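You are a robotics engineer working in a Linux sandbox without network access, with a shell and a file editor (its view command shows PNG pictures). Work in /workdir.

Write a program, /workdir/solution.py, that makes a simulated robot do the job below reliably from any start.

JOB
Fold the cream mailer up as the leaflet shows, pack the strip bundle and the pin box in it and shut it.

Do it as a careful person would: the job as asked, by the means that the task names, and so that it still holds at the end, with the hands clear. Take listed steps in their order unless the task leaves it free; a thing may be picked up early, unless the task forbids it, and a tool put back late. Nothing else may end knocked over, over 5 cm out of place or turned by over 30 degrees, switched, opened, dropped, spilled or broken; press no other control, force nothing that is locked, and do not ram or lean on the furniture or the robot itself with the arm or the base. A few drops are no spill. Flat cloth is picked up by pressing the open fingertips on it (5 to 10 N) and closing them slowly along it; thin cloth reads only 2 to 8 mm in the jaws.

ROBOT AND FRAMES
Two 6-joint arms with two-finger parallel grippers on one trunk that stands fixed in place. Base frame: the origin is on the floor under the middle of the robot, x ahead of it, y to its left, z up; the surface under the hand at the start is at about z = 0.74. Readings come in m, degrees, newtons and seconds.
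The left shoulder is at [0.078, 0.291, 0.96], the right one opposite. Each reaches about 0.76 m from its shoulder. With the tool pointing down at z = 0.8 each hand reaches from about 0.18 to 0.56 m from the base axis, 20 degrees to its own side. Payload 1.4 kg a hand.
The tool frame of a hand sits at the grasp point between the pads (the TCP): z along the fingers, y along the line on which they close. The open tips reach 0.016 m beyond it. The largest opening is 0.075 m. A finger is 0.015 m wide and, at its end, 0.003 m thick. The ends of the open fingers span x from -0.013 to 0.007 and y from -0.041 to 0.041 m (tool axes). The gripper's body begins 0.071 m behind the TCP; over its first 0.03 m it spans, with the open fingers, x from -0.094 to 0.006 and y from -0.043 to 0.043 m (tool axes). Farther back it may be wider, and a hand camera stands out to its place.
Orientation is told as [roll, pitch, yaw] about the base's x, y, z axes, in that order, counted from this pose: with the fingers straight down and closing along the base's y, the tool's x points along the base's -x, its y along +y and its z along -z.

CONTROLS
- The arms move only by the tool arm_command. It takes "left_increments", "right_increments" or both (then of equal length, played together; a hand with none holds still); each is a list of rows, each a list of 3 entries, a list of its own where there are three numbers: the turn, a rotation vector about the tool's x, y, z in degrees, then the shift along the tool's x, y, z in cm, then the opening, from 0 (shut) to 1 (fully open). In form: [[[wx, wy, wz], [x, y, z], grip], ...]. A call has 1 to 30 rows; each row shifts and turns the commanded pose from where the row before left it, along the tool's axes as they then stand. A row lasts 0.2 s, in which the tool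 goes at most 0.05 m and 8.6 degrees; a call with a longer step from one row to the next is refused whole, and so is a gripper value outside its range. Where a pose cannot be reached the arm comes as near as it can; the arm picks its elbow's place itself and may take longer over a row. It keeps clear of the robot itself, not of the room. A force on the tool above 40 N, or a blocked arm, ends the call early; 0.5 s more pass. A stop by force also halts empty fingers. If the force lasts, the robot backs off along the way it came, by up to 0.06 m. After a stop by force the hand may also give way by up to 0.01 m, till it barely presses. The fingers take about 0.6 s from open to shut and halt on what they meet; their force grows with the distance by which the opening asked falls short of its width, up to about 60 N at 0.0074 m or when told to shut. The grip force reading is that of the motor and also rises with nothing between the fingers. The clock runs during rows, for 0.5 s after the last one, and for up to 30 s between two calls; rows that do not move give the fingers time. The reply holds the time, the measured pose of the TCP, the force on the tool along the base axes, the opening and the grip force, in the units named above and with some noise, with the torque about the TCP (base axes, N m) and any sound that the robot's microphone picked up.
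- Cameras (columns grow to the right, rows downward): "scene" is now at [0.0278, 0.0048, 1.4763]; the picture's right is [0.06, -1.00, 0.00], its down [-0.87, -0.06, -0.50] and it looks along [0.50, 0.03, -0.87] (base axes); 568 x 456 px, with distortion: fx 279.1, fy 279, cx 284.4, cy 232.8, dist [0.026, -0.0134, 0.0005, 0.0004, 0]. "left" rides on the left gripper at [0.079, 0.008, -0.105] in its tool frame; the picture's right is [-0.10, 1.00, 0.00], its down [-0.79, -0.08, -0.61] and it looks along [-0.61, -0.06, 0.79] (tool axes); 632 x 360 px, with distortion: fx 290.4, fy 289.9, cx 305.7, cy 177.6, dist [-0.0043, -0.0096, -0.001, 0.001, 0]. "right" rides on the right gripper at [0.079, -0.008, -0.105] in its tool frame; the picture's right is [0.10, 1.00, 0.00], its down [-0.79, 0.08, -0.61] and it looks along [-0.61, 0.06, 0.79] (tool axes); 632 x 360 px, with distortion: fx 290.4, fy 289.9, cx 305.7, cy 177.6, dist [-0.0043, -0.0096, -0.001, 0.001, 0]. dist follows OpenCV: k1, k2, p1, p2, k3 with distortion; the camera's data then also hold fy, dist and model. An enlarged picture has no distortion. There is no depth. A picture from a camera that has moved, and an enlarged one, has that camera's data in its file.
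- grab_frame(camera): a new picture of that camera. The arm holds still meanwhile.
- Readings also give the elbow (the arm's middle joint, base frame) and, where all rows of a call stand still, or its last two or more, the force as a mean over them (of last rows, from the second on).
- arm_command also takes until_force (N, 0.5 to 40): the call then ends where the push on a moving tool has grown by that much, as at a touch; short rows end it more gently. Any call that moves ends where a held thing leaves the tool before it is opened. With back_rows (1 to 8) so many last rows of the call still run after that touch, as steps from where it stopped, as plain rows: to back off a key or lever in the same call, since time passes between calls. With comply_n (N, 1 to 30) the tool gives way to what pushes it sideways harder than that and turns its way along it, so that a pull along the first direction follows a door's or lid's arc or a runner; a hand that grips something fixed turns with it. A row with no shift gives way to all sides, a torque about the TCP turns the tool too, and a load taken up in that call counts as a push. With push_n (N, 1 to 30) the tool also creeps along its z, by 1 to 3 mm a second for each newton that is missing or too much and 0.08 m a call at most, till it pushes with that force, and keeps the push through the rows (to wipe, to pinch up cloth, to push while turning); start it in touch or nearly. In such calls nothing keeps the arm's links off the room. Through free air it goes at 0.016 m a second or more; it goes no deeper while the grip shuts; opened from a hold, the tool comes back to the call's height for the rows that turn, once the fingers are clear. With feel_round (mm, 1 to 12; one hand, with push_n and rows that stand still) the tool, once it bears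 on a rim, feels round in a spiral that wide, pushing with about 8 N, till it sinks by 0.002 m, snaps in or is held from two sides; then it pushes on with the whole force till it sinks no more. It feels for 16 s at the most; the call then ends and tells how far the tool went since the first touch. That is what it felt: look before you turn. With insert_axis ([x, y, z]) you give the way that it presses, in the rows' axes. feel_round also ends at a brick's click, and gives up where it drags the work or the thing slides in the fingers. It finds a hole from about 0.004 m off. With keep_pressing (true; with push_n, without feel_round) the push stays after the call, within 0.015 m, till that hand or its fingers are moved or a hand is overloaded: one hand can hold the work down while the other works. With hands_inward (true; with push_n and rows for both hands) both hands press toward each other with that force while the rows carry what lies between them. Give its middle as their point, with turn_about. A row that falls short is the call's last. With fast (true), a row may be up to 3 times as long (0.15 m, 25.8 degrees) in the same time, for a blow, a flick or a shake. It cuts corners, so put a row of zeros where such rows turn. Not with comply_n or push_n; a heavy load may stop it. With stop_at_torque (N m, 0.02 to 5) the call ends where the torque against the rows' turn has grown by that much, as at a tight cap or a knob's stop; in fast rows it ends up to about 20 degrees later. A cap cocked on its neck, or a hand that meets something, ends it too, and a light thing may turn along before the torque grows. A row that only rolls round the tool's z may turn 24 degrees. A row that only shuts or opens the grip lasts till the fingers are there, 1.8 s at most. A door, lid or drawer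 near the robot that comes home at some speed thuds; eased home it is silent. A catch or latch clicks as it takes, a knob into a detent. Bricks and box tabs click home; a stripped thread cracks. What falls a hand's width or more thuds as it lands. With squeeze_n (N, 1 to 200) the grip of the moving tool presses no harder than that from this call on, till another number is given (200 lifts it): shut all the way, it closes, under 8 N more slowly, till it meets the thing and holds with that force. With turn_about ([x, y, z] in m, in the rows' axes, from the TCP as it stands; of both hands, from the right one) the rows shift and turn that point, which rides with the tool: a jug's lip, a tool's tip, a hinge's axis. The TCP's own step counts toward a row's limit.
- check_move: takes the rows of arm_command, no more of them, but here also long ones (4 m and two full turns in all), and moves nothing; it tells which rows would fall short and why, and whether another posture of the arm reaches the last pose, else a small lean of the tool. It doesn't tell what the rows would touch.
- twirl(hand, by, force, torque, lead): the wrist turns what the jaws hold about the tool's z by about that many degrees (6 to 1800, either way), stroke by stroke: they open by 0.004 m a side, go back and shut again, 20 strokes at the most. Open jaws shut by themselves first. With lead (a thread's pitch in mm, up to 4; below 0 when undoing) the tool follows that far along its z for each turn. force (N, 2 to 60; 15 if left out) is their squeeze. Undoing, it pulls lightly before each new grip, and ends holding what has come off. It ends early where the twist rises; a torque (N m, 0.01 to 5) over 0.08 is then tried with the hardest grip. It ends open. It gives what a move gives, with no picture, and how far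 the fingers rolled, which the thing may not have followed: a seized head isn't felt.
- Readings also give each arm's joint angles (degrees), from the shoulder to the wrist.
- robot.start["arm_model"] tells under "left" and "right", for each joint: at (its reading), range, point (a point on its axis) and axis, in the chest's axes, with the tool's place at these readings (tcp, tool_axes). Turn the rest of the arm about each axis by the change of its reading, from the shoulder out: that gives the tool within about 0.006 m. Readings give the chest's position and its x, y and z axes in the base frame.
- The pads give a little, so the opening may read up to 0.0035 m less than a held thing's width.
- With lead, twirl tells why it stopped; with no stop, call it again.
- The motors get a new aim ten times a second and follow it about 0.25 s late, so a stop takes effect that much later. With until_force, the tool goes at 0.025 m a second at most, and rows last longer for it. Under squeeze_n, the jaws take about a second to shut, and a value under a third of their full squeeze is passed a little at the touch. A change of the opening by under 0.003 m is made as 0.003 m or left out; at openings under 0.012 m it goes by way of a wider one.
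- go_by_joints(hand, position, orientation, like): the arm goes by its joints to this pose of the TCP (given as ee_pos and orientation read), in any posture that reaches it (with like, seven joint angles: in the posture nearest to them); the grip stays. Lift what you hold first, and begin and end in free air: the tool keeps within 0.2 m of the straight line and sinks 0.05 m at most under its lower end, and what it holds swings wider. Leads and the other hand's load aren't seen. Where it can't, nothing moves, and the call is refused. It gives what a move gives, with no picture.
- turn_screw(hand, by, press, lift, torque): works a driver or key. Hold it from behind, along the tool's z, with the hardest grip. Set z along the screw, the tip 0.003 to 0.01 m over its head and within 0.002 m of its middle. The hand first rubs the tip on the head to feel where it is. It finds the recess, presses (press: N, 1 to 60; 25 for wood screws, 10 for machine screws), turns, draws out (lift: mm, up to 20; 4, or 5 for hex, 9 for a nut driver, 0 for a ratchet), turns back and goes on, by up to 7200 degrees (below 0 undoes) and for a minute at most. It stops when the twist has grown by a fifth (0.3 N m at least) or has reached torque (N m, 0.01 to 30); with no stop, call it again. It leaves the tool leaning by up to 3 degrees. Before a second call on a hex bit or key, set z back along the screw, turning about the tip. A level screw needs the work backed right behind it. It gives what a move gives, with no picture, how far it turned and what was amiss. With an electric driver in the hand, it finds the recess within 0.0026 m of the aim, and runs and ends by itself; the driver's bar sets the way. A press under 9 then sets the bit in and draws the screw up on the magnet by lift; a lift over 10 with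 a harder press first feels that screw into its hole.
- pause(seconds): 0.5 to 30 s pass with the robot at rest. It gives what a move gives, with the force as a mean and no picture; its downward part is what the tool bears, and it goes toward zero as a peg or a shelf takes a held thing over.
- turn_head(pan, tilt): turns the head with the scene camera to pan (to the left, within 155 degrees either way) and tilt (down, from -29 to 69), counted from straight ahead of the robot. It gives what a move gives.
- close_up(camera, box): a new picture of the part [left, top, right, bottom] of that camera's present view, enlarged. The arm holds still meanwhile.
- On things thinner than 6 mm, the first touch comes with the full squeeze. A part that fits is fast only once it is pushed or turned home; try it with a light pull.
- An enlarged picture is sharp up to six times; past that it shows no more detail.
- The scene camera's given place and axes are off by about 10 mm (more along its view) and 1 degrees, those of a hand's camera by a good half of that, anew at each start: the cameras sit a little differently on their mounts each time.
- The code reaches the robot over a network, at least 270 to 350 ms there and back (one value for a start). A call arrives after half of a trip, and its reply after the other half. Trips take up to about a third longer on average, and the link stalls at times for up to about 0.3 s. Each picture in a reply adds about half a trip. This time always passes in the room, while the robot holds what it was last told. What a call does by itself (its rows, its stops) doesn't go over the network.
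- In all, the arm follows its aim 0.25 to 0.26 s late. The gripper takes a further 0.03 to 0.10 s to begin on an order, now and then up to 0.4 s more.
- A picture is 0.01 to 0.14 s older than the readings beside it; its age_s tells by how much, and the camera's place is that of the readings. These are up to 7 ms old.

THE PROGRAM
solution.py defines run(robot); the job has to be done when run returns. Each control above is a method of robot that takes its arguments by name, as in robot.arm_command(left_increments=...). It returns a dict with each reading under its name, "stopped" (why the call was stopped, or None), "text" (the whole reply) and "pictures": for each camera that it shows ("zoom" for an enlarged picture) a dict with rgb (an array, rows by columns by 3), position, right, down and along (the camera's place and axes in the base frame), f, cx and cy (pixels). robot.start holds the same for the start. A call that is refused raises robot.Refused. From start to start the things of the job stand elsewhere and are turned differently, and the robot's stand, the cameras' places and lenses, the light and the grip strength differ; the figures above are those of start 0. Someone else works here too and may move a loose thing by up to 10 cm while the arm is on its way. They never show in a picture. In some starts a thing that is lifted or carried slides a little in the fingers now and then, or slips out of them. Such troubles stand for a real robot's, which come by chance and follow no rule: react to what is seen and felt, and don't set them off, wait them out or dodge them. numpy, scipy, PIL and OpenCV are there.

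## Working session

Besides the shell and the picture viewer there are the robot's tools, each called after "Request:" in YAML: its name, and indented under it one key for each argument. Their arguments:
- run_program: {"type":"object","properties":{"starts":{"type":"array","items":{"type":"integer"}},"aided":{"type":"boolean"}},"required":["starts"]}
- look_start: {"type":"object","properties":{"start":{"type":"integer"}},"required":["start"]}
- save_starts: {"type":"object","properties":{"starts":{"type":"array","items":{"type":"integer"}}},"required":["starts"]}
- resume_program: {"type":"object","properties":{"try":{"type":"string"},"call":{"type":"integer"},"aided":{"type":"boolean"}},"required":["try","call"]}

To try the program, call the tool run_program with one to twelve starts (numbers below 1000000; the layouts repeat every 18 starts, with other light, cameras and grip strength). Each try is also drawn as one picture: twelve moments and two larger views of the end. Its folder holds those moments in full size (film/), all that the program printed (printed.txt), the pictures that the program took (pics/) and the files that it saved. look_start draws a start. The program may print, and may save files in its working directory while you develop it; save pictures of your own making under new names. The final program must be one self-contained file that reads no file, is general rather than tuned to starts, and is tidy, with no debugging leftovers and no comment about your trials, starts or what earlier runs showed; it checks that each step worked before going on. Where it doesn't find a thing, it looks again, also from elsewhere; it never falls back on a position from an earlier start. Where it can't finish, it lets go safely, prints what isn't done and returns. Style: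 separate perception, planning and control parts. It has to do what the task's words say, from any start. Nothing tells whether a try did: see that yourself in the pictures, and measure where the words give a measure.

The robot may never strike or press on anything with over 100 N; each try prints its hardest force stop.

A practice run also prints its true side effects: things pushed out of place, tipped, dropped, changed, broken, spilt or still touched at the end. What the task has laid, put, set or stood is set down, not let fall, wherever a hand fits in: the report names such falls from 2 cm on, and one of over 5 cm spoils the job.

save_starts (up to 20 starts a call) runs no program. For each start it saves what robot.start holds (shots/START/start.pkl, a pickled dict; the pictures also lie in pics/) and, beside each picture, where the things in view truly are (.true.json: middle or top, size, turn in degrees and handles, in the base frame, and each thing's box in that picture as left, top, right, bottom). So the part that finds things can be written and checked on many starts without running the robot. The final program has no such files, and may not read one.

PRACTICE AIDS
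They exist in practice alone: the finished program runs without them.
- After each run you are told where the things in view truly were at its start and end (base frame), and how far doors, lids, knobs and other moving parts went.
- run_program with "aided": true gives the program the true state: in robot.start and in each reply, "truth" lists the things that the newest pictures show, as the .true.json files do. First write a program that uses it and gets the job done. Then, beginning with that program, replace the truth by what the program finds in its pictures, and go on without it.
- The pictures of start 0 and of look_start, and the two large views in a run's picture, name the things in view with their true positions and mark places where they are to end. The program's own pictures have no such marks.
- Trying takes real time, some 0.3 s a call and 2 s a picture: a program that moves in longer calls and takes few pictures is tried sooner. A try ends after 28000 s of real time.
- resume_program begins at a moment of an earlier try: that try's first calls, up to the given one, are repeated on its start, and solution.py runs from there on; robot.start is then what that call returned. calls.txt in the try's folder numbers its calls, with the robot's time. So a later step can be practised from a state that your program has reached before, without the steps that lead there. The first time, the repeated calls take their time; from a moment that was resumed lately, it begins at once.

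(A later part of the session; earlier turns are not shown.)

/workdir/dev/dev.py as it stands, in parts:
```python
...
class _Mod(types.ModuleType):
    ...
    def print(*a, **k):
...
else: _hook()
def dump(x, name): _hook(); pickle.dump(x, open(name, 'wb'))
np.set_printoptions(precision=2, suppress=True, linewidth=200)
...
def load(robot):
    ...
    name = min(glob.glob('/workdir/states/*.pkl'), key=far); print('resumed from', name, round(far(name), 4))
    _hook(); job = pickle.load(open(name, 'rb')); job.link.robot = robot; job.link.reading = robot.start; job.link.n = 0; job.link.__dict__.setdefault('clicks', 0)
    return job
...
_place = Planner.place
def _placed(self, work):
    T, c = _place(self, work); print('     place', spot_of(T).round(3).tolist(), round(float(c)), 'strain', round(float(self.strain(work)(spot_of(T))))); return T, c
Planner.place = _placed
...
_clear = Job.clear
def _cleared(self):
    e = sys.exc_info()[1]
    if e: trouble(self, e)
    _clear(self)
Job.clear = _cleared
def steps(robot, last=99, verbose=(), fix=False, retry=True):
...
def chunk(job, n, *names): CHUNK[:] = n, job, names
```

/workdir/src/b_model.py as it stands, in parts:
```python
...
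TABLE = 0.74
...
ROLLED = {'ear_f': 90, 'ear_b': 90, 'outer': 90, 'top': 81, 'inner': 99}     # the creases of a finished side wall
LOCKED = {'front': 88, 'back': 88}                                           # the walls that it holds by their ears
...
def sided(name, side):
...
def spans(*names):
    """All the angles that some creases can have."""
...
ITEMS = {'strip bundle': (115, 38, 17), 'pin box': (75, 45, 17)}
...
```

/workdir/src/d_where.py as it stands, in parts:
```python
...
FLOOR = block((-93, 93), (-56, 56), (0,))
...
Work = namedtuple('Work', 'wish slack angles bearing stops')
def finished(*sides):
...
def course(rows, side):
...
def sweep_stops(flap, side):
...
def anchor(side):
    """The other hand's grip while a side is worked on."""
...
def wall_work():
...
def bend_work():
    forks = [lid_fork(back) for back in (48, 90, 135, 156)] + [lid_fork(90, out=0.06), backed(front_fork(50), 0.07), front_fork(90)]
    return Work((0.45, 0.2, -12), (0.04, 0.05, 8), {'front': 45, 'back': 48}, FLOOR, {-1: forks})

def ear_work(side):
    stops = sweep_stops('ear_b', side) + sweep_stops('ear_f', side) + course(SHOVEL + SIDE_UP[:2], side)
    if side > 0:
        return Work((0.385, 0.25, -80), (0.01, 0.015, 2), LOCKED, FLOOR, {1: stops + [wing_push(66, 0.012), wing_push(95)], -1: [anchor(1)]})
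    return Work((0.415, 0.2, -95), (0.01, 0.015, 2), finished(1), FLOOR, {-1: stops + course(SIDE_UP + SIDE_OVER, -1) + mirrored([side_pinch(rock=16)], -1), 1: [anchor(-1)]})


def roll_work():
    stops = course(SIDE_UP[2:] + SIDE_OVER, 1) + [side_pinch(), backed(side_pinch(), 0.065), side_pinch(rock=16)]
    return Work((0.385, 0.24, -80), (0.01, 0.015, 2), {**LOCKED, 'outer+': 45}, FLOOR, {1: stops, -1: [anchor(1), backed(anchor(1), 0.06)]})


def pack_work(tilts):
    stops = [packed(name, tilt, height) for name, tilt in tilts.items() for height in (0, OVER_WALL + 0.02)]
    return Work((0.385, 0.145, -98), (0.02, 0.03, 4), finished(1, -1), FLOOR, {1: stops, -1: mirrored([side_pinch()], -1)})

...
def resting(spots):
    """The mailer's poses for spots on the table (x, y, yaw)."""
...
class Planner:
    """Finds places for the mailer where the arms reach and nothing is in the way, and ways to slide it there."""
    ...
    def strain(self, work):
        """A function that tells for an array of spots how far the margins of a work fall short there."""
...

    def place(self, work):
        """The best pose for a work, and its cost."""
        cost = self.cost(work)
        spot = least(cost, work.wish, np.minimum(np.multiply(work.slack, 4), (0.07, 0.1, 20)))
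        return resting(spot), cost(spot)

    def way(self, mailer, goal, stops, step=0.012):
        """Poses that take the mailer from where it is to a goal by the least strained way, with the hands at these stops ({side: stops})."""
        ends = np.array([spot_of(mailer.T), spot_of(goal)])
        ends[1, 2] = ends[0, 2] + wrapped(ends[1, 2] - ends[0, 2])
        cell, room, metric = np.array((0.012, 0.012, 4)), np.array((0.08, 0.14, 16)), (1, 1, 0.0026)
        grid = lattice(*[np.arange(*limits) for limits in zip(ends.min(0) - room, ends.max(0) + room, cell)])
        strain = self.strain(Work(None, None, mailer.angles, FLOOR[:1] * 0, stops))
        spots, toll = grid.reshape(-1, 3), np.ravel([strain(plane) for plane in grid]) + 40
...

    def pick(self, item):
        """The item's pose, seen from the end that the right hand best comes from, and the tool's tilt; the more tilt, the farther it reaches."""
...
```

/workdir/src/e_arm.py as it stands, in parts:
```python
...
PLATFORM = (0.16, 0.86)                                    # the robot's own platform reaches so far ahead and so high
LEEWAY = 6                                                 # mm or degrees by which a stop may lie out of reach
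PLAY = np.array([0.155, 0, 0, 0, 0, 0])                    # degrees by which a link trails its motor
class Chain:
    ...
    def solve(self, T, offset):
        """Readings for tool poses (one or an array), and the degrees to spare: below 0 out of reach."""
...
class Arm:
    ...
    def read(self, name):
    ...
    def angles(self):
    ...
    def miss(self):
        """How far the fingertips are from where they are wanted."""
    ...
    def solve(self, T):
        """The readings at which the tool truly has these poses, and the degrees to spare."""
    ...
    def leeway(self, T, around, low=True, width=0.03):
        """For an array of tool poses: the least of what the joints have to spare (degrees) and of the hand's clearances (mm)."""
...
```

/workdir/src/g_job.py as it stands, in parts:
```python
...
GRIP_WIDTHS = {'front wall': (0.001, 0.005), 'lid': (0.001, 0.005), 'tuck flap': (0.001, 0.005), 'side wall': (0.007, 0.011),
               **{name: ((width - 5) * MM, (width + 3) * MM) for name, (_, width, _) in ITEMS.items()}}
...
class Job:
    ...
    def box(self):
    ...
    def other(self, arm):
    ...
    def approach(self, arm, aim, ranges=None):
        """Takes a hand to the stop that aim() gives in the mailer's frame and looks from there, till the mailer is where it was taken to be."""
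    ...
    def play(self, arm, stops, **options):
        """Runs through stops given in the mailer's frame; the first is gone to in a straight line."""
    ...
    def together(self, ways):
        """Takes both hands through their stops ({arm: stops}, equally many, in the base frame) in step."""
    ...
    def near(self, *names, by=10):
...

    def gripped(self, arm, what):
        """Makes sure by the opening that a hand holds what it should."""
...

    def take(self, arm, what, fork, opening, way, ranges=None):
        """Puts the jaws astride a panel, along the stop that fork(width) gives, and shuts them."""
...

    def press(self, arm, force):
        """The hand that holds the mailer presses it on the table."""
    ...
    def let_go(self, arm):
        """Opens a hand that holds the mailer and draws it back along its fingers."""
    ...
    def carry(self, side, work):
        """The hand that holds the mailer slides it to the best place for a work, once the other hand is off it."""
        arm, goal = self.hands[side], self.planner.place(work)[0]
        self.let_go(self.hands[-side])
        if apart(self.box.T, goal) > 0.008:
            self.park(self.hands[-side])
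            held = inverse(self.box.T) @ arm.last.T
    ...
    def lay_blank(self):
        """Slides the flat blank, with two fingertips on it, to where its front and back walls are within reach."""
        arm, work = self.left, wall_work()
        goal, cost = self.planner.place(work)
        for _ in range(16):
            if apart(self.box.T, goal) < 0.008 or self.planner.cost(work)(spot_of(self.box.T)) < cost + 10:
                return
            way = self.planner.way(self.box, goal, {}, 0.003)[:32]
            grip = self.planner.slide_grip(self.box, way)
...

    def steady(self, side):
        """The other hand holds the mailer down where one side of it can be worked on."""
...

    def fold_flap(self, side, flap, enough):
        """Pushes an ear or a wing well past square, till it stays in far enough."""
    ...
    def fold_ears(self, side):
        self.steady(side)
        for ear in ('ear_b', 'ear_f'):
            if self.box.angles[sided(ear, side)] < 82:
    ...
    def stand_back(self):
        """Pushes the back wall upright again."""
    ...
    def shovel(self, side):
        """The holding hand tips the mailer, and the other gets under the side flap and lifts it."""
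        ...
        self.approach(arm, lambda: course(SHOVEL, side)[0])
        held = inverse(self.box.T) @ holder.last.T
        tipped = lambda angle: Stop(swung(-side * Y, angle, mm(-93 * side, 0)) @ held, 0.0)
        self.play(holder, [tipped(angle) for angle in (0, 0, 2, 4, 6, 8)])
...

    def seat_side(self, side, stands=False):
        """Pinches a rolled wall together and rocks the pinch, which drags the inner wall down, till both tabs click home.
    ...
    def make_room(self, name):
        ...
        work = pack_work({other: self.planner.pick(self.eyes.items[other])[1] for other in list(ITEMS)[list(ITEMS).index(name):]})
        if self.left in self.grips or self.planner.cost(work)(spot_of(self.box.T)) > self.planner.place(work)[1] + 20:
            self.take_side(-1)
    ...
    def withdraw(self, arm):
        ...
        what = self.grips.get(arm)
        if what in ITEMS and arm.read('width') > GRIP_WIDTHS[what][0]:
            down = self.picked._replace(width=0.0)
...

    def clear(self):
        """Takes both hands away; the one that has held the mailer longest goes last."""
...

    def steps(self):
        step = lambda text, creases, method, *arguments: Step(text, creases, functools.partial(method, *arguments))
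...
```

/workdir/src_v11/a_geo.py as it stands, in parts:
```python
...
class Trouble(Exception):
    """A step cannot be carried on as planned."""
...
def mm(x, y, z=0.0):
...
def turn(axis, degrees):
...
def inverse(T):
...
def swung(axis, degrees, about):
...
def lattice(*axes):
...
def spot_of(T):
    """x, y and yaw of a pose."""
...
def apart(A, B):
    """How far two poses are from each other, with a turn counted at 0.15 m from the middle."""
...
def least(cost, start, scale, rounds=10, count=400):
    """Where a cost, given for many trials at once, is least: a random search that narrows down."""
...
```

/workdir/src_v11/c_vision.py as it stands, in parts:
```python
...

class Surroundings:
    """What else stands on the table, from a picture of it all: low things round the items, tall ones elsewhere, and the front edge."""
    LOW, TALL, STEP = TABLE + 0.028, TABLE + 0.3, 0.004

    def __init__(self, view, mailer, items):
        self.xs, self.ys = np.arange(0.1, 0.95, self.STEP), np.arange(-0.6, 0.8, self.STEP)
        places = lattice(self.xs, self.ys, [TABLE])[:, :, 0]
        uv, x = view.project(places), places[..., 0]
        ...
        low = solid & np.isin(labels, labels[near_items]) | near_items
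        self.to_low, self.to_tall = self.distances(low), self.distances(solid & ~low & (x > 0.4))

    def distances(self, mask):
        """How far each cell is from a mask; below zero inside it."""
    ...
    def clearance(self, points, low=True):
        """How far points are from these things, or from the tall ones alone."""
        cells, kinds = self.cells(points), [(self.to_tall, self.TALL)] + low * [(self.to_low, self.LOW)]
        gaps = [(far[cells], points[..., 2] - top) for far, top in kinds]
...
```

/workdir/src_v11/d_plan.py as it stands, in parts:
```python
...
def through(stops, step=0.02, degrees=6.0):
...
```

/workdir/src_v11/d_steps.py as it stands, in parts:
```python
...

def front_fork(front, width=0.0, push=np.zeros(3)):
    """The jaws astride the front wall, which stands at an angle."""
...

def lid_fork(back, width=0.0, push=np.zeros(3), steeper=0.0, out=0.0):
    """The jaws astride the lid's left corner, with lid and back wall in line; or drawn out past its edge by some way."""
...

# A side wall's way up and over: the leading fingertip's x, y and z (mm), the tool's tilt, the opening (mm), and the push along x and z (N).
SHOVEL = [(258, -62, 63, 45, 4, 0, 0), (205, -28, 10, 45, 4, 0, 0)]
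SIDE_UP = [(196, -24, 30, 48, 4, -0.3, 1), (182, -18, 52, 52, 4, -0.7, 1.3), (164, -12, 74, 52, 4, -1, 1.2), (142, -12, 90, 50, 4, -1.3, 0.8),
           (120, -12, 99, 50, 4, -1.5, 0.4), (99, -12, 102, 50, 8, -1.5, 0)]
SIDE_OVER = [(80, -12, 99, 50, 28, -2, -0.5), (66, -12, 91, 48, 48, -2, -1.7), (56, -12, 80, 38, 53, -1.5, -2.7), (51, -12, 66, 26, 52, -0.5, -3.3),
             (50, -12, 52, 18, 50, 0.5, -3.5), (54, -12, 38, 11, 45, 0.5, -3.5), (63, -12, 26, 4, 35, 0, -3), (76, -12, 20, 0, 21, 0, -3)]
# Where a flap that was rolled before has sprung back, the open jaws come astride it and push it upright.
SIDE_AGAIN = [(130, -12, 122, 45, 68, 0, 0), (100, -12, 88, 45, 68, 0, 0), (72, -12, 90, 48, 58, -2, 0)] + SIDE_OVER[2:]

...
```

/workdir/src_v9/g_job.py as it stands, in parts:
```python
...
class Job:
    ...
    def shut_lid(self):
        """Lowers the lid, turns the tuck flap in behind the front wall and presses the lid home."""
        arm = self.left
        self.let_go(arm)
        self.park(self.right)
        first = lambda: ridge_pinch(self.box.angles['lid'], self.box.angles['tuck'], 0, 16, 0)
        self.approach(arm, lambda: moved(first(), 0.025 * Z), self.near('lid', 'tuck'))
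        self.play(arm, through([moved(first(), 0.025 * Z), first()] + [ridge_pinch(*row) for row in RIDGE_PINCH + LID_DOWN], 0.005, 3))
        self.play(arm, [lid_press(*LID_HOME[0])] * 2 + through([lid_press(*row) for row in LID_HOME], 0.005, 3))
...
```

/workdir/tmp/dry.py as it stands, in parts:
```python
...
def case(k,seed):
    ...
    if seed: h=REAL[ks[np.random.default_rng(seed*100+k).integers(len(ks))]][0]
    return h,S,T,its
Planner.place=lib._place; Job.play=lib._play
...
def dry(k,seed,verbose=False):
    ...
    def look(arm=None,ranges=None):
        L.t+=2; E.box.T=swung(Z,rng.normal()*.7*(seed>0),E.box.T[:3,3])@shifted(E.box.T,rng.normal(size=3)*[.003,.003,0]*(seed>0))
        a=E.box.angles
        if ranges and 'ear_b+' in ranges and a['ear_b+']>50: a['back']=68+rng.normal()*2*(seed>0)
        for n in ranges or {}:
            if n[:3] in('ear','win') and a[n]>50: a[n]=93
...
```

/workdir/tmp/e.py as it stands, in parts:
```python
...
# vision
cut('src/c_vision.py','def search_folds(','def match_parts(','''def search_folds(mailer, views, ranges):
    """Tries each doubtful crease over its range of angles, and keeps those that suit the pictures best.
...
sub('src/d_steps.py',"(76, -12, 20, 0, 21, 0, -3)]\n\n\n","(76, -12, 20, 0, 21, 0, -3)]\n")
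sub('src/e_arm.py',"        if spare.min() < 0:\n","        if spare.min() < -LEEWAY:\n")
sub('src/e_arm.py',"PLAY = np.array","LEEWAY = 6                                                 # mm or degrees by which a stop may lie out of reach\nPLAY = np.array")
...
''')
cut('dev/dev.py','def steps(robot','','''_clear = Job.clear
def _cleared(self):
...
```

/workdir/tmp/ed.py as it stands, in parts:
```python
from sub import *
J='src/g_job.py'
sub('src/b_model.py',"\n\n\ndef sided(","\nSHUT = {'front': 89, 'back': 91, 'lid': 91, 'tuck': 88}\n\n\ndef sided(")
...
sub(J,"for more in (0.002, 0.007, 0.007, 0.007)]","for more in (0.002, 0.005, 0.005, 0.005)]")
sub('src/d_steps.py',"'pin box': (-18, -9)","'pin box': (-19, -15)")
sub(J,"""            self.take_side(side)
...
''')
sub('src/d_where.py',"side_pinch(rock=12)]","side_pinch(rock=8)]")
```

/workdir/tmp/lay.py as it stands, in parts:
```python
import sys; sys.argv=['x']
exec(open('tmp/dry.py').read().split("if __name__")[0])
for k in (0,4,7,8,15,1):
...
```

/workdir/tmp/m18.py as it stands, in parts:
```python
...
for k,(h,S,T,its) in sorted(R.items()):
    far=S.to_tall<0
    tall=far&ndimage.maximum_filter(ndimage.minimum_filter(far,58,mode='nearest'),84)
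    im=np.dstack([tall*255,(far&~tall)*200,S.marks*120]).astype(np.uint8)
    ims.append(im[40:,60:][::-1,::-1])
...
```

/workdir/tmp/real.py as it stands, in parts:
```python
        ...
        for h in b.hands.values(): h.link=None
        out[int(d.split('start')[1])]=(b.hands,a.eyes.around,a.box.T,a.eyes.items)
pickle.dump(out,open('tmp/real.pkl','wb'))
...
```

View /workdir/tmp/a.png

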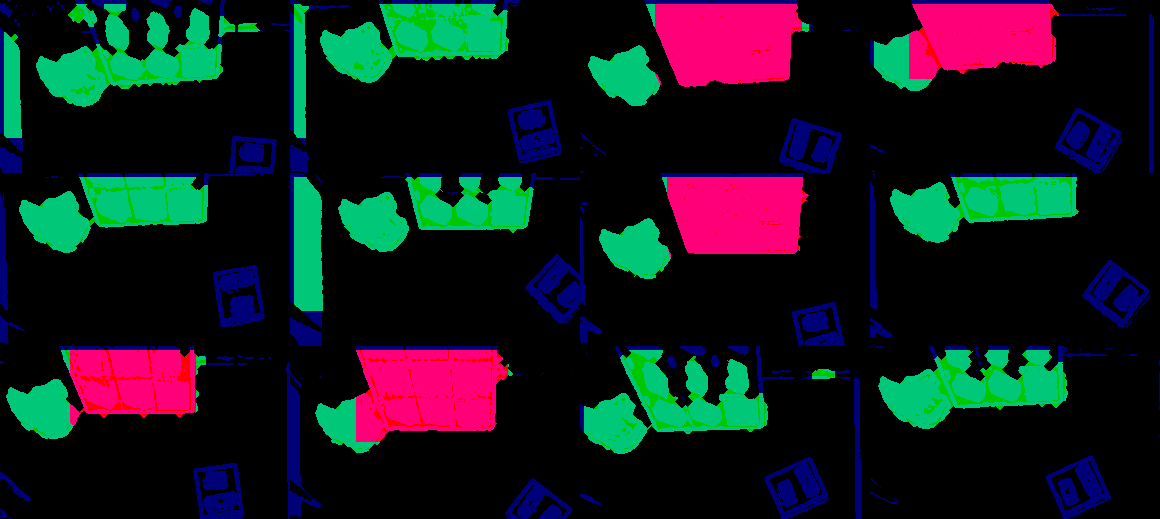

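```bash
cd /workdir; python3 - <<'E'
from sub import *
cut('src/c_vision.py','class Surroundings:','    def __init__(self, view, mailer, items):','''class Surroundings:
    """What else stands on the table, from a picture of it all, and the front edge.

    What lies round the items is low; what hides the view far back is tall; the rest are heaps."""
    LOW, HEAP, TALL, STEP = TABLE + 0.028, TABLE + 0.075, TABLE + 0.3, 0.004

''')
sub('src/c_vision.py',"""        self.to_low, self.to_tall = self.distances(low), self.distances(solid & ~low & (x > 0.4))
""","""        behind, bearing = solid & ~low & (x > 0.4), np.degrees(np.arctan2(places[..., 1] - view.T[1, 3], x - view.T[0, 3]))
        tall = behind & np.isin(np.rint(bearing), np.rint(bearing[behind & (x > 0.87), None]) + np.arange(-3, 4))
        self.to_low, self.to_heap, self.to_tall = map(self.distances, (low, behind, tall))
""")
sub('src/c_vision.py',"""or from the tall ones alone.\"\"\"
        cells, kinds = self.cells(points), [(self.to_tall, self.TALL)] + low""","""or from all but the low ones.\"\"\"
        cells, kinds = self.cells(points), [(self.to_tall, self.TALL), (self.to_heap, self.HEAP)] + low""")
sub('dev/dev.py',"def dump(x, name)","""def upgrade(S):
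    if not hasattr(S, 'to_heap'):
        P = lattice(S.xs, S.ys); x = P[..., 0]; behind = S.to_tall < 0; bearing = np.degrees(np.arctan2(P[..., 1] - .005, x - .028))
        S.to_heap, S.to_tall = S.to_tall, S.distances(behind & np.isin(np.rint(bearing), np.rint(bearing[behind & (x > 0.87), None]) + np.arange(-3, 4)))
    return S
def dump(x, name)""")
sub('dev/dev.py',"job.link.n = 0; ","job.link.n = 0; job.eyes.around and upgrade(job.eyes.around); ")
sub('tmp/real.py',"a.eyes.around,a.box.T","upgrade(a.eyes.around),a.box.T")
sub('tmp/dry.py',"    return h,S,T,its","    return h,upgrade(S),T,its")
sub('tmp/m18.py',"""    far=S.to_tall<0
    tall=far&ndimage.maximum_filter(ndimage.minimum_filter(far,58,mode='nearest'),84)
""","    far=S.to_heap<0; tall=S.to_tall<0\n")
sub('src/d_steps.py',"(99, -12, 102, 50, 8, -1.5, 0)]","(99, -12, 102, 50, 14, -1.5, 0)]")
sub('src/d_steps.py',"[(80, -12, 99, 50, 28, -2, -0.5), (66, -12, 91, 48, 48, -2, -1.7), (56, -12, 80, 38, 53, -1.5, -2.7),","[(80, -12, 99, 50, 42, -2, -0.5), (66, -12, 91, 48, 62, -2, -1.7), (56, -12, 80, 38, 58, -1.5, -2.7),")
sub('src/d_steps.py',"(72, -12, 90, 48, 58, -2, 0)]","(72, -12, 90, 48, 62, -2, 0)]")
E
python3 tmp/real.py >/dev/null; python3 tmp/m18.py; python3 tmp/marg.py '[0,4,10,12,15,16,17]' 'bend_work()' 'ear_work(-1)'
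```

```text
bend_work()
  0 [0.389, 0.207] -2 cost 179 clear 4 edge 106  | -1/7: 3r-2 4c-2 5c-3
  4 [0.376, 0.353] 7 cost 19 clear 11 edge 93  | -1/7: 
  10 [0.399, 0.242] -4 cost 3 clear 12 edge 115  | -1/7: 
  12 [0.436, 0.222] -5 cost 1 clear 12 edge 142  | -1/7: 
  15 [0.386, 0.284] 0 cost 8 clear 12 edge 109  | -1/7: 
  16 [0.375, 0.345] 5 cost 17 clear 12 edge 89  | -1/7: 
  17 [0.45, 0.2] -12 cost 0 clear 18 edge 119  | -1/7: 
ear_work(-1)
  0 [0.401, 0.157] -93 cost 11 clear 90 edge 152  | -1/33:  | 1/1: 
  4 [0.415, 0.2] -95 cost 0 clear 115 edge 167  | -1/33:  | 1/1: 
  10 [0.415, 0.2] -95 cost 0 clear 94 edge 163  | -1/33:  | 1/1: 
  12 [0.415, 0.2] -95 cost 0 clear 77 edge 155  | -1/33:  | 1/1: 
  15 [0.411, 0.193] -95 cost 0 clear 88 edge 164  | -1/33:  | 1/1: 
  16 [0.415, 0.2] -95 cost 0 clear 44 edge 163  | -1/33:  | 1/1: 
  17 [0.414, 0.204] -95 cost 0 clear 16 edge 122  | -1/33:  | 1/1: 
```

View /workdir/tmp/a.png

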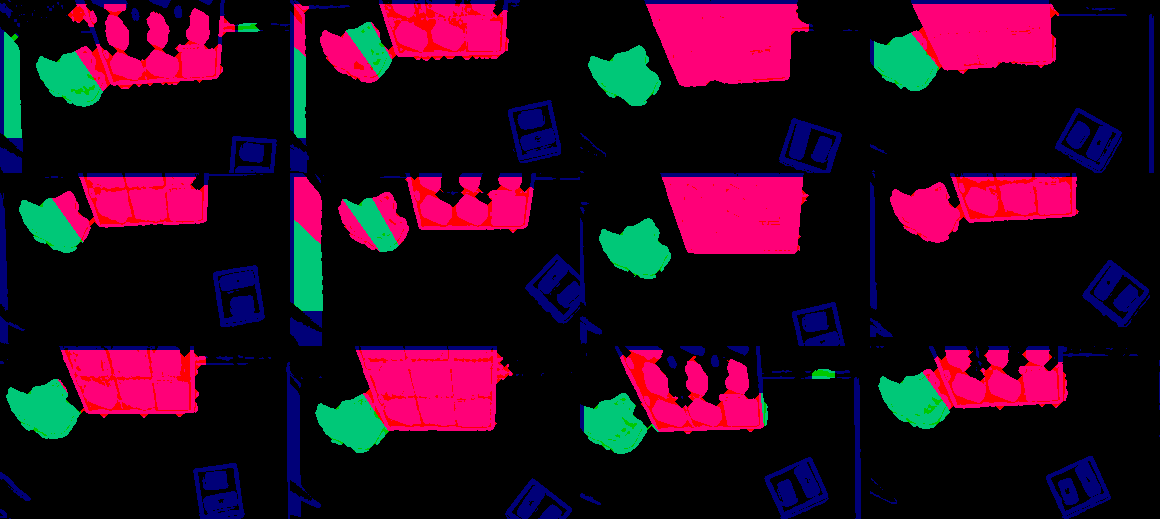

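```bash
cd /workdir; python3 - <<'E'
from sub import *
cut('src/d_steps.py','def front_fork(','def lid_fork(','''def front_fork(front, width=0.0, push=np.zeros(3), steeper=0.0):
    """The jaws astride the front wall, which stands at an angle; the tool may be steeper than the wall."""
    grip = tool_at(turn(Z, -24) @ tool_axes(Y, -X), mm(-50, -80))
    return Stop(swung(-X, front, FRONT_CREASE) @ swung(-X, steeper, mm(0, -97)) @ grip, width, push)


def front_reach(front, steepness, shut=False):
    """The jaws that take the front wall, with the tool no flatter than some angle; as they shut they bring the wall to it."""
    steeper = max(0, steepness - front)
    return front_fork(front + steeper) if shut else front_fork(front, 0.03 + 0.0006 * steeper, steeper=steeper)


''')
sub('src/d_where.py',"backed(front_fork(50), 0.07), front_fork(90)]","backed(front_reach(45, 65), 0.06), front_fork(90)]")
cut('src/d_where.py',"    def place(self, work):","    def way(self",'''    def place(self, work):
        """The best pose for a work, and its cost."""
        cost = self.cost(work)
        spot = least(cost, work.wish, np.minimum(np.multiply(work.slack, 4), (0.07, 0.1, 20)))
        return resting(spot), cost(spot)

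    def better_place(self, work, T, margin):
        """The best pose for a work. None if a pose that the mailer has is as good, within a margin."""
        best, cost = self.place(work)
        if apart(T, best) > 0.008 and self.cost(work)(spot_of(T)) > cost + margin:
            return best

''')
cut('src/g_job.py',"    def take(self, arm","    def press(self",'''    def take(self, arm, what, fork, way, ranges=None):
        """Puts the jaws astride a panel, along the stop that fork(shut) gives, and shuts them."""
        if self.grips.get(arm) != what:
            self.let_go(arm)
            self.approach(arm, lambda: backed(fork(False), way), ranges)
            self.play(arm, through([backed(fork(False), way), fork(False), fork(True)], 0.01) + [fork(True)] * 4)
        self.gripped(arm, what)

    def take_front(self):
        """The left hand grips the raised front wall and stands it upright."""
        if self.grips.get(self.left) != 'front wall':
            steepness = self.planner.front_steepness(self.box)
            self.take(self.left, 'front wall', lambda shut: front_reach(self.box.angles['front'], steepness, shut), 0.06, {'front': (25, 95)})
            self.play(self.left, [front_fork(angle, push=-4 * Z) for angle in np.linspace(max(self.box.angles['front'], steepness), 90, 8)])
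            self.box.angles['front'] = 90

    def take_side(self, side):
        self.take(self.hands[side], 'side wall', lambda shut: mirrored([side_pinch(0 if shut else 0.035, height=30)], side)[0], 0.06)

    def take_tuck(self, side):
        fork = lambda shut: tuck_fork(side, self.box.angles['lid'], self.box.angles['tuck'], 0 if shut else 0.04)
        self.take(self.hands[side], 'tuck flap', fork, 0.045, self.near('lid', 'tuck'))

''')
sub('src/d_where.py',"    def pick(self, item):",'''    def front_steepness(self, mailer):
        """How steep the left hand has to be at least to get at the front wall."""
        def merit(steepness):
            stop = front_reach(mailer.angles['front'], steepness)
            return min(8, self.arms[-1].leeway(mailer.T @ np.array([stop.T, backed(stop, 0.06).T]), self.around).min()) - 0.01 * steepness
        return max((0, 55, 60, 65, 70, 75, 80), key=merit)

    def pick(self, item):''')
sub('src/g_job.py',"""        arm, goal = self.hands[side], self.planner.place(work)[0]
        self.let_go(self.hands[-side])
        if apart(self.box.T, goal) > 0.008:
""","""        arm, goal = self.hands[side], self.planner.better_place(work, self.box.T, 4)
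        self.let_go(self.hands[-side])
        if goal is not None:
""")
sub('src/g_job.py',"""        arm, work = self.left, wall_work()
        goal, cost = self.planner.place(work)
        for _ in range(16):
            if apart(self.box.T, goal) < 0.008 or self.planner.cost(work)(spot_of(self.box.T)) < cost + 10:
                return
""","""        arm = self.left
        for _ in range(16):
            goal = self.planner.better_place(wall_work(), self.box.T, 10)
            if goal is None:
                return
""")
sub('src/g_job.py',"self.planner.cost(work)(spot_of(self.box.T)) > self.planner.place(work)[1] + 20:","self.planner.better_place(work, self.box.T, 20) is not None:")
cut('src/g_job.py',"    def steady(self","    def fold_flap(",'''    def steady(self, side, work):
        """The other hand holds the mailer down where some work on one side of it can be done."""
        if side > 0:
            self.take_front()
        else:
            self.take_side(1)
        self.carry(-side, work)
        self.press(self.hands[-side], 10)

''')
sub('src/g_job.py',"        self.steady(side)\n","        self.steady(side, ear_work(side))\n")
cut('src/g_job.py',"        if side > 0:\n            self.box.T = self.planner.place(roll_work())","    def seat_side(",'''        self.box.T = self.planner.place(roll_work(side))[0]
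        self.together({arm: placed(self.box.T, course(SIDE_UP[2:3], side)), holder: placed(self.box.T, [tipped(0)])})
        self.press(holder, 8)
        self.gripped(holder, self.grips[holder])
        self.box.angles[sided('outer', side)] = 40
        self.eyes.look(arm, {sided('outer', side): (20, 60), sided('top', side): (0, 25), sided('inner', side): (0, 25)})

    def roll_side(self, side):
        """Raises a side flap, rolls it over the ears and seats its tabs; the hand ends holding the double wall."""
        arm, fold = self.hands[side], lambda name: self.box.angles[sided(name, side)]
        if fold('inner') > 85 and fold('outer') > 80:
            self.take_side(side)
            return self.seat_side(side, stands=True)
        again = fold('top') + fold('inner') > 80
        if again:
            self.steady(side, roll_work(side))
        else:
            self.fold_ears(side)
        if side > 0:
            self.stand_back()
        if again:
            self.approach(arm, lambda: course(SIDE_AGAIN, side)[0])
        else:
            self.shovel(side)
        self.play(arm, through(course(SIDE_AGAIN if again else SIDE_UP[2:] + SIDE_OVER, side), 0.008, 4))
        if arm.miss() > 0.015:
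            raise Trouble('the side wall does not roll over')
        self.seat_side(side)

''')
cut('src/d_where.py',"def ear_work(side):","def pack_work(",'''def ear_work(side):
    stops = sweep_stops('ear_b', side) + sweep_stops('ear_f', side) + course(SHOVEL + SIDE_UP[:2], side)
    if side > 0:
        return Work((0.385, 0.25, -80), (0.01, 0.015, 2), LOCKED, FLOOR, {1: stops + [wing_push(66, 0.012), wing_push(95)], -1: [anchor(1)]})
    return Work((0.415, 0.2, -95), (0.01, 0.015, 2), finished(1), FLOOR, {-1: stops, 1: [anchor(-1)]})


def roll_work(side):
    stops = course(SIDE_UP[2:] + SIDE_OVER + SIDE_AGAIN[:2], side) + mirrored([side_pinch(), backed(side_pinch(), 0.065), side_pinch(rock=16)], side)
    if side > 0:
        return Work((0.385, 0.24, -80), (0.01, 0.015, 2), {**LOCKED, 'outer+': 45}, FLOOR, {1: stops, -1: [anchor(1), backed(anchor(1), 0.06)]})
    return Work((0.415, 0.2, -95), (0.01, 0.015, 2), {**finished(1), 'outer-': 45}, FLOOR, {-1: stops, 1: [anchor(-1)]})


''')
cut('src/g_job.py',"    def clear(self):","    def steps(self):",'''    def clear(self, keep_hold):
        """Takes the hands away. The one that has held the mailer longest goes last, or keeps its hold if that is sound."""
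        last = next(iter(self.grips), self.left)
        first = self.other(last)
        actions = [(self.withdraw, first), (self.park, first), (self.withdraw, last), (self.park, last), (self.park, first)]
        if keep_hold and any(self.holds(last, what) for what in ('front wall', 'side wall', 'tuck flap')):
            del actions[2:]
        for action, arm in actions:
            try:
                action(arm)
            except Trouble as trouble:
                print(f'while clearing the {arm.side} hand: {trouble}')

    def attempt(self, step):
        """Does a step; where it fails, clears the hands, looks afresh and tries again. Tells whether it was done."""
        for tried in range(6):
            try:
                if tried and self.planner:
                    self.eyes.look(None, spans(*step.creases))
                step.action()
                return True
            except Trouble as trouble:
                print(f'{step.text}: {trouble}')
                self.clear(keep_hold=tried % 2 == 0)
        return False

''')
cut('src/g_job.py',"    def gripped(self","    def take(self",'''    def holds(self, arm, what):
        """Whether a hand was shut on a thing and its opening bears that out."""
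        return self.grips.get(arm) == what and GRIP_WIDTHS[what][0] < arm.read('width') < GRIP_WIDTHS[what][1]

    def gripped(self, arm, what):
        """Notes what a hand has been shut on, and makes sure that it holds it."""
        self.grips[arm] = what
        if not self.holds(arm, what):
            raise Trouble(f'the {arm.side} hand does not hold the {what}')

''')
sub('src/g_job.py',"if what in ITEMS and arm.read('width') > GRIP_WIDTHS[what][0]:","if what in ITEMS and arm.read('width') > GRIP_WIDTHS[what][0]:")
sub('dev/dev.py',"def _cleared(self):","def _cleared(self, keep_hold):")
sub('dev/dev.py',"    _clear(self)\n","    _clear(self, keep_hold)\n")
sub('dev/dev.py',"""    T, c = _place(self, work); print('     place', spot_of(T).round(3).tolist(), round(float(c)), 'strain', round(float(self.strain(work)(spot_of(T))))); return T, c""",
"""    T, c = _place(self, work); line = ('     place', spot_of(T).round(3).tolist(), round(float(c)), 'strain', round(float(self.strain(work)(spot_of(T)))))
    if line != LASTP[0]: print(*line)
    LASTP[0] = line; return T, c
LASTP = [0]""")
sub('tmp/dry.py',"        a=E.box.angles\n","        a=E.box.angles\n        if ranges and 'ear_b+' in ranges and a['ear_b+']>50: pass\n")
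E
python3 tmp/marg.py '[0,4,5,16,17]' 'bend_work()' 'roll_work(1)' 'roll_work(-1)';(python3 tmp/dry.py 'range(0,18,2)' '[0,1]' > tmp/d0.txt &  python3 tmp/dry.py 'range(1,18,2)' '[0,1]' > tmp/d1.txt; wait); cat tmp/d0.txt tmp/d1.txt | cut -c1-190 | grep -E 'FAIL|gap -|spare -'
```

```text
bend_work()
  0 [0.376, 0.317] 4 cost 104 clear 4 edge 92  | -1/7: 4c3 5c3
  4 [0.375, 0.349] 7 cost 18 clear 12 edge 92  | -1/7: 
  5 [0.45, 0.2] -12 cost 0 clear 23 edge 147  | -1/7: 
  16 [0.375, 0.342] 5 cost 16 clear 12 edge 89  | -1/7: 
  17 [0.45, 0.2] -12 cost 0 clear 18 edge 119  | -1/7: 
roll_work(1)
  0 [0.373, 0.192] -79 cost 12 clear 145 edge 112  | 1/17:  | -1/2: 
  4 [0.372, 0.19] -79 cost 13 clear 45 edge 116  | 1/17:  | -1/2: 
  5 [0.372, 0.206] -80 cost 7 clear 14 edge 101  | 1/17:  | -1/2: 
  16 [0.375, 0.201] -79 cost 8 clear 19 edge 115  | 1/17:  | -1/2: 
  17 [0.348, 0.218] -75 cost 24 clear 11 edge 42  | 1/17:  | -1/2: 
roll_work(-1)
  0 [0.415, 0.2] -95 cost 0 clear 73 edge 163  | -1/17:  | 1/1: 
  4 [0.415, 0.2] -95 cost 0 clear 115 edge 167  | -1/17:  | 1/1: 
  5 [0.415, 0.2] -95 cost 0 clear 52 edge 151  | -1/17:  | 1/1: 
  16 [0.415, 0.2] -95 cost 0 clear 44 edge 163  | -1/17:  | 1/1: 
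  17 [0.414, 0.204] -95 cost 0 clear 16 edge 122  | -1/17:  | 1/1: 
0 0 ok calls 157 t 675 | gap -2 approach/go/[0.53 0.41 0.82 0.02]32 | spare 7 shut_lid
0 1 ok calls 164 t 696 | gap -7 fold_back/play/stand | spare 5 fold_back
2 0 ok calls 162 t 697 | gap -3 fold_flap/play/[0.53 0.41 0.82 0.02]30 | spare 6 lay_blank
2 1 ok calls 162 t 695 | gap -3 fold_flap/play/[0.53 0.41 0.82 0.02]30 | spare 6 shut_lid
4 0 ok calls 162 t 703 | gap -10 lay_blank/[ 0.34 -0.03  0.77  0.01]22 | spare 6 roll_side/shovel
4 1 ok calls 166 t 720 | gap -9 lay_blank/[ 0.35 -0.02  0.77  0.01]22 | spare 8 shut_lid
6 0 ok calls 162 t 699 | gap -10 lay_blank/stand | spare 7 shut_lid
6 1 ok calls 162 t 693 | gap -8 lay_blank/stand | spare 6 shut_lid
8 1 ok calls 159 t 684 | gap -6 fold_back/play/[0.29 0.01 0.78 0.02]42 | spare 3 roll_side/stand_back
14 0 ok calls 155 t 650 | gap -5 raise_wall/play/[0.46 0.07 0.77 0.02]30 | spare 1 roll_side/shovel
14 1 ok calls 155 t 649 | gap -6 raise_wall/play/[0.46 0.07 0.77 0.02]30 | spare 3 roll_side/shovel
16 1 FAIL 7 the left arm does not reach roll_side:301 shovel:275 play:59 follow:215 orders:29 orders:208 [  0.34   0.33 -82.14] | gap 3 approach/go/stand | spare -7 roll_side/shovel
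5 0 ok calls 146 t 610 | gap -2 fold_back/play/[0.35 0.06 0.78 0.02]42 | spare -5 roll_side/shovel
5 1 ok calls 146 t 609 | gap -4 fold_back/play/[0.35 0.06 0.78 0.02]42 | spare -5 roll_side/shovel
13 0 ok calls 146 t 609 | gap -3 fold_flap/play/[0.53 0.41 0.82 0.02]30 | spare 7 shut_lid
13 1 ok calls 146 t 609 | gap -3 fold_flap/play/[0.53 0.42 0.83 0.02]30 | spare 7 shut_lid
15 0 ok calls 165 t 721 | gap -11 lay_blank/[ 0.3  -0.07  0.77  0.01]22 | spare 7 shut_lid
15 1 ok calls 163 t 711 | gap -7 lay_blank/[ 0.29 -0.07  0.77  0.01]23 | spare 4 shut_lid
17 0 ok calls 151 t 631 | gap -14 steady/press/[0.39 0.08 0.77 0.01]17 | spare -5 roll_side/shovel
17 1 ok calls 153 t 641 | gap -11 raise_wall/play/[0.42 0.09 0.77 0.01]15 | spare -4 roll_side/shovel
```

```bash
cd /workdir; python3 - <<'E'
from sub import *
sub('src/d_where.py',"[wing_push(66, 0.012), wing_push(95)], -1: [anchor(1)]})","[wing_push(66, 0.012), wing_push(95)], -1: [anchor(1), tipped(anchor(1), 1, 8)]})")
sub('src/d_steps.py',"# A side wall's way up and over",'''def tipped(stop, side, angle):
    """The stop of a hand that holds the mailer and tips it, so that one side comes off the table."""
    return Stop(swung(-side * Y, angle, mm(-93 * side, 0)) @ stop.T, 0.0)


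# A side wall's way up and over''')
cut('src/g_job.py',"        held = inverse(self.box.T) @ holder.last.T\n        tipped","        self.press(holder, 8)",'''        held = placed(inverse(self.box.T), [holder.last])[0]
        tipping = lambda *angles: [tipped(held, side, angle) for angle in angles]
        self.play(holder, tipping(0, 0, 2, 4, 6, 8))
        self.play(arm, through(course(SHOVEL, side), 0.01))
        self.together({arm: placed(self.box.T, course(SIDE_UP[:2], side)), holder: placed(self.box.T, tipping(6, 0))})
        self.box.T = self.planner.place(roll_work(side))[0]
        self.together({arm: placed(self.box.T, course(SIDE_UP[2:3], side)), holder: placed(self.box.T, tipping(0))})
''')
E
python3 tmp/marg.py '[5,12,16,17]' 'ear_work(1)'; cat > tmp/m19.py <<'E'
from lib import *
import lib
Planner.place=lib._place
R=pickle.load(open('tmp/real.pkl','rb'))
for k in (5,16,17):
    h,S,T,its=R[k]; P=Planner(h,S); G,c=P.place(ear_work(1))
    for s in (anchor(1),tipped(anchor(1),1,8)): print(k,h[-1].solve(G@s.T))
E
python3 tmp/m19.py
```

```text
ear_work(1)
  5 [0.318, 0.317] -75 cost 202 clear 47 edge 40  | 1/20: 15c-2 | -1/2: 1r3
  12 [0.379, 0.323] -82 cost 26 clear 88 edge 114  | 1/20:  | -1/2: 
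  16 [0.346, 0.332] -81 cost 71 clear 63 edge 88  | 1/20: 15c5 18r6 | -1/2: 1r4
  17 [0.334, 0.339] -79 cost 275 clear 41 edge 33  | 1/20: 3c4 15c-2 18r-2 | -1/2: 0r6 1r-2
5 (array([ -23.18,    8.27,  147.84,   29.9 ,   67.93, -105.48]), np.float64(12.515217403467702))
5 (array([ -30.97,   11.3 ,  144.56,   36.4 ,   61.2 , -115.21]), np.float64(2.7874277001745753))
16 (array([ -23.34,   16.31,  136.99,   33.9 ,   67.91, -105.86]), np.float64(12.136417178112168))
16 (array([ -29.63,   19.51,  132.97,   40.91,   61.45, -114.2 ]), np.float64(3.8001424341014456))
17 (array([ -28.72,   13.29,  140.29,   31.43,   67.48, -111.68]), np.float64(6.315408842619803))
17 (array([ -35.3 ,   17.01,  135.85,   38.86,   61.43, -120.45]), np.float64(-2.446136120669891))
```

```bash
cd /workdir; python3 - <<'E'
from sub import *
sub('src/d_where.py',"-1: [anchor(1), tipped(anchor(1), 1, 8)]})","-1: [tipped(anchor(1), 1, 3)]})")
sub('src/e_arm.py',"LEEWAY = 6 ","LEEWAY = 8 ")
open('dev/x3.py','w').write('''_roll = Job.roll_side
def _roll2(self, side):
    s = '+-'[side < 0]
    chunk(self, 4, 'front', 'back', *[n + s for n in ROLLED]); _roll(self, side); chunk(self, 0)
Job.roll_side = _roll2
def run(robot):
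    steps(robot, 99, verbose=range(99))
''')
E
python3 tmp/marg.py '[5,16,17]' 'ear_work(1)'; python3 tmp/dry.py '[5,14,16,17]' '[0,1,2]' | cut -c1-170; ./mk.sh x3; grep checkpoint runs/077_start17/log.txt | cut -c1-30
```

```text
ear_work(1)
  5 [0.345, 0.342] -80 cost 129 clear 68 edge 73  | 1/20: 15c3 18r3 | -1/1: 0r1
  16 [0.361, 0.335] -83 cost 43 clear 64 edge 107  | 1/20:  | -1/1: 0r7
  17 [0.32, 0.341] -78 cost 178 clear 48 edge 18  | 1/20: 3c6 15c0 18r2 | -1/1: 0r2
5 0 ok calls 146 t 610 | gap -2 fold_back/play/[0.35 0.06 0.78 0.02]42 | spare -4 roll_side/shovel
5 1 ok calls 146 t 609 | gap -4 fold_back/play/[0.35 0.06 0.78 0.02]42 | spare -4 roll_side/shovel
5 2 ok calls 149 t 628 | gap 1 fold_back/play/[0.34 0.03 0.79 0.02]38 | spare -3 roll_side/shovel
14 0 ok calls 155 t 650 | gap -5 raise_wall/play/[0.46 0.07 0.77 0.02]30 | spare 3 roll_side/shovel
14 1 ok calls 155 t 649 | gap -6 raise_wall/play/[0.46 0.07 0.77 0.02]30 | spare 3 roll_side/shovel
14 2 ok calls 155 t 651 | gap -3 fold_flap/play/[0.57 0.42 0.85 0.02]30 | spare 3 roll_side/shovel
16 0 ok calls 146 t 613 | gap 4 shovel/play/[0.33 0.04 0.78 0.02]42 | spare 2 roll_side/shovel
16 1 ok calls 167 t 701 | gap 3 shovel/play/[0.33 0.04 0.78 0.02]42 | spare -5 roll_side/shovel
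16 2 ok calls 154 t 647 | gap 3 shovel/play/[0.33 0.03 0.78 0.02]42 | spare -5 roll_side/shovel
17 0 ok calls 151 t 631 | gap -14 steady/press/[0.39 0.08 0.77 0.01]17 | spare -4 roll_side/shovel
17 1 ok calls 153 t 640 | gap -11 raise_wall/play/[0.42 0.09 0.77 0.01]15 | spare -1 roll_side/shovel
17 2 ok calls 160 t 670 | gap -18 raise_wall/play/[0.43 0.09 0.77 0.01]25 | spare -3 roll_side/shovel
built
== checkpoint 0: call 6 10.1_0
== checkpoint 1: call 22 42.5_
== checkpoint 2: call 38 71.7_
== checkpoint 3: call 57 109.7
== checkpoint 4: call 85 176.9
== checkpoint 5: call 116 258.
== checkpoint 6: call 141 333.
```

Request:
resume_program:
  try: "077_start17"
  call: 141
  aided: true

```text
start 17: the program ran to its end; ended at 779 s after 232 calls; force stops 0; side effects: none; picture: runs/078_start17/film.png
truly, at the start (base frame, m): cream mailer middle [0.432, 0.253, 0.741], turned 24.0 degrees; strip bundle middle [0.418, -0.074, 0.756], turned -153.0 degrees; cream mailer inside top [0.43, 0.256, 0.743], turned 24.0 degrees; pin box middle [0.376, 0.006, 0.756], turned -160.0 degrees; cream mailer back wall middle [0.396, 0.331, 0.741], turned to -0.0 degrees (shut 90.0, open 0.0); cream mailer left back ear middle [0.292, 0.283, 0.741], turned to 0.0 degrees (shut 90.0, open 0.0); cream mailer lid middle [0.362, 0.408, 0.741], turned to -0.0 degrees (shut 90.0, open 0.0); cream mailer left lid wing middle [0.267, 0.367, 0.741], turned to 0.0 degrees (shut 90.0, open 0.0); cream mailer left outer wall middle [0.319, 0.202, 0.741], turned to -0.0 degrees (shut 90.0, open 0.0); cream mailer right back ear middle [0.502, 0.377, 0.741], turned to 0.0 degrees (shut 90.0, open 0.0); cream mailer left wall top middle [0.289, 0.189, 0.741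], turned to 0.0 degrees (shut 90.0, open 0.0); cream mailer right lid wing middle [0.456, 0.452, 0.741], turned to 0.0 degrees (shut 90.0, open 0.0); cream mailer front wall middle [0.467, 0.175, 0.741], turned to 0.0 degrees (shut 90.0, open 0.0); cream mailer tuck flap middle [0.329, 0.482, 0.741], turned to -0.0 degrees (shut 90.0, open 0.0); cream mailer right outer wall middle [0.544, 0.303, 0.741], turned to -0.0 degrees (shut 90.0, open 0.0); cream mailer left inner wall middle [0.26, 0.176, 0.741], turned to 0.0 degrees (shut 90.0, open 0.0)
truly, at the end (base frame, m): cream mailer middle [0.372, 0.194, 0.741], turned -97.0 degrees; strip bundle middle [0.406, 0.197, 0.751], turned -98.0 degrees; cream mailer inside top [0.376, 0.194, 0.743], turned -97.0 degrees; pin box middle [0.353, 0.204, 0.751], turned -101.0 degrees; cream mailer left wall top middle [0.383, 0.284, 0.801], turned to 79.9 degrees (shut 90.0, open 0.0); cream mailer left front ear middle [0.351, 0.287, 0.77], turned to 89.5 degrees (shut 90.0, open 0.0); cream mailer left lid wing middle [0.445, 0.29, 0.856], turned to -0.5 degrees (shut 90.0, open 0.0); cream mailer left outer wall middle [0.383, 0.287, 0.771], turned to 89.6 degrees (shut 90.0, open 0.0); cream mailer left inner wall middle [0.383, 0.28, 0.773], turned to 99.3 degrees (shut 90.0, open 0.0); cream mailer left back ear middle [0.415, 0.28, 0.77], turned to 89.5 degrees (shut 90.0, open 0.0); cream mailer front wall middle [0.316, 0.201, 0.771], turned to 89.4 degrees (shut 90.0, open 0.0); cream mailer tuck flap middle [0.436, 0.187, 0.936], turned to -1.4 degrees (shut 90.0, open 0.0); cream mailer lid middle [0.432, 0.187, 0.855], turned to -1.5 degrees (shut 90.0, open 0.0)
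truly, parts that move: cream mailer back wall turns from 90 (shut) to 0 (open) degrees: -0 at the start, -0.1 to 144.5 on the way, 88.9 at the end; cream mailer left back ear turns from 90 (shut) to 0 (open) degrees: 0 at the start, -18.5 to 156.7 on the way, 89.5 at the end; cream mailer lid turns from 90 (shut) to 0 (open) degrees: -0 at the start, -1.5 to 17.1 on the way, -1.5 at the end; cream mailer left lid wing turns from 90 (shut) to 0 (open) degrees: 0 at the start, -0.8 to 0.7 on the way, -0.5 at the end; cream mailer left outer wall turns from 90 (shut) to 0 (open) degrees: -0 at the start, -0 to 90.5 on the way, 89.6 at the end; cream mailer right back ear turns from 90 (shut) to 0 (open) degrees: 0 at the start, -6.7 to 154.2 on the way, 89.5 at the end; cream mailer left wall top turns from 90 (shut) to 0 (open) degrees: 0 at the start, 0 to 98.5 on the way, 79.9 at the end; cream mailer right lid wing turns from 90 (shut) to 0 (open) degrees: 0 at the start, 0 to 1.8 on the way, 1.1 at the end
```

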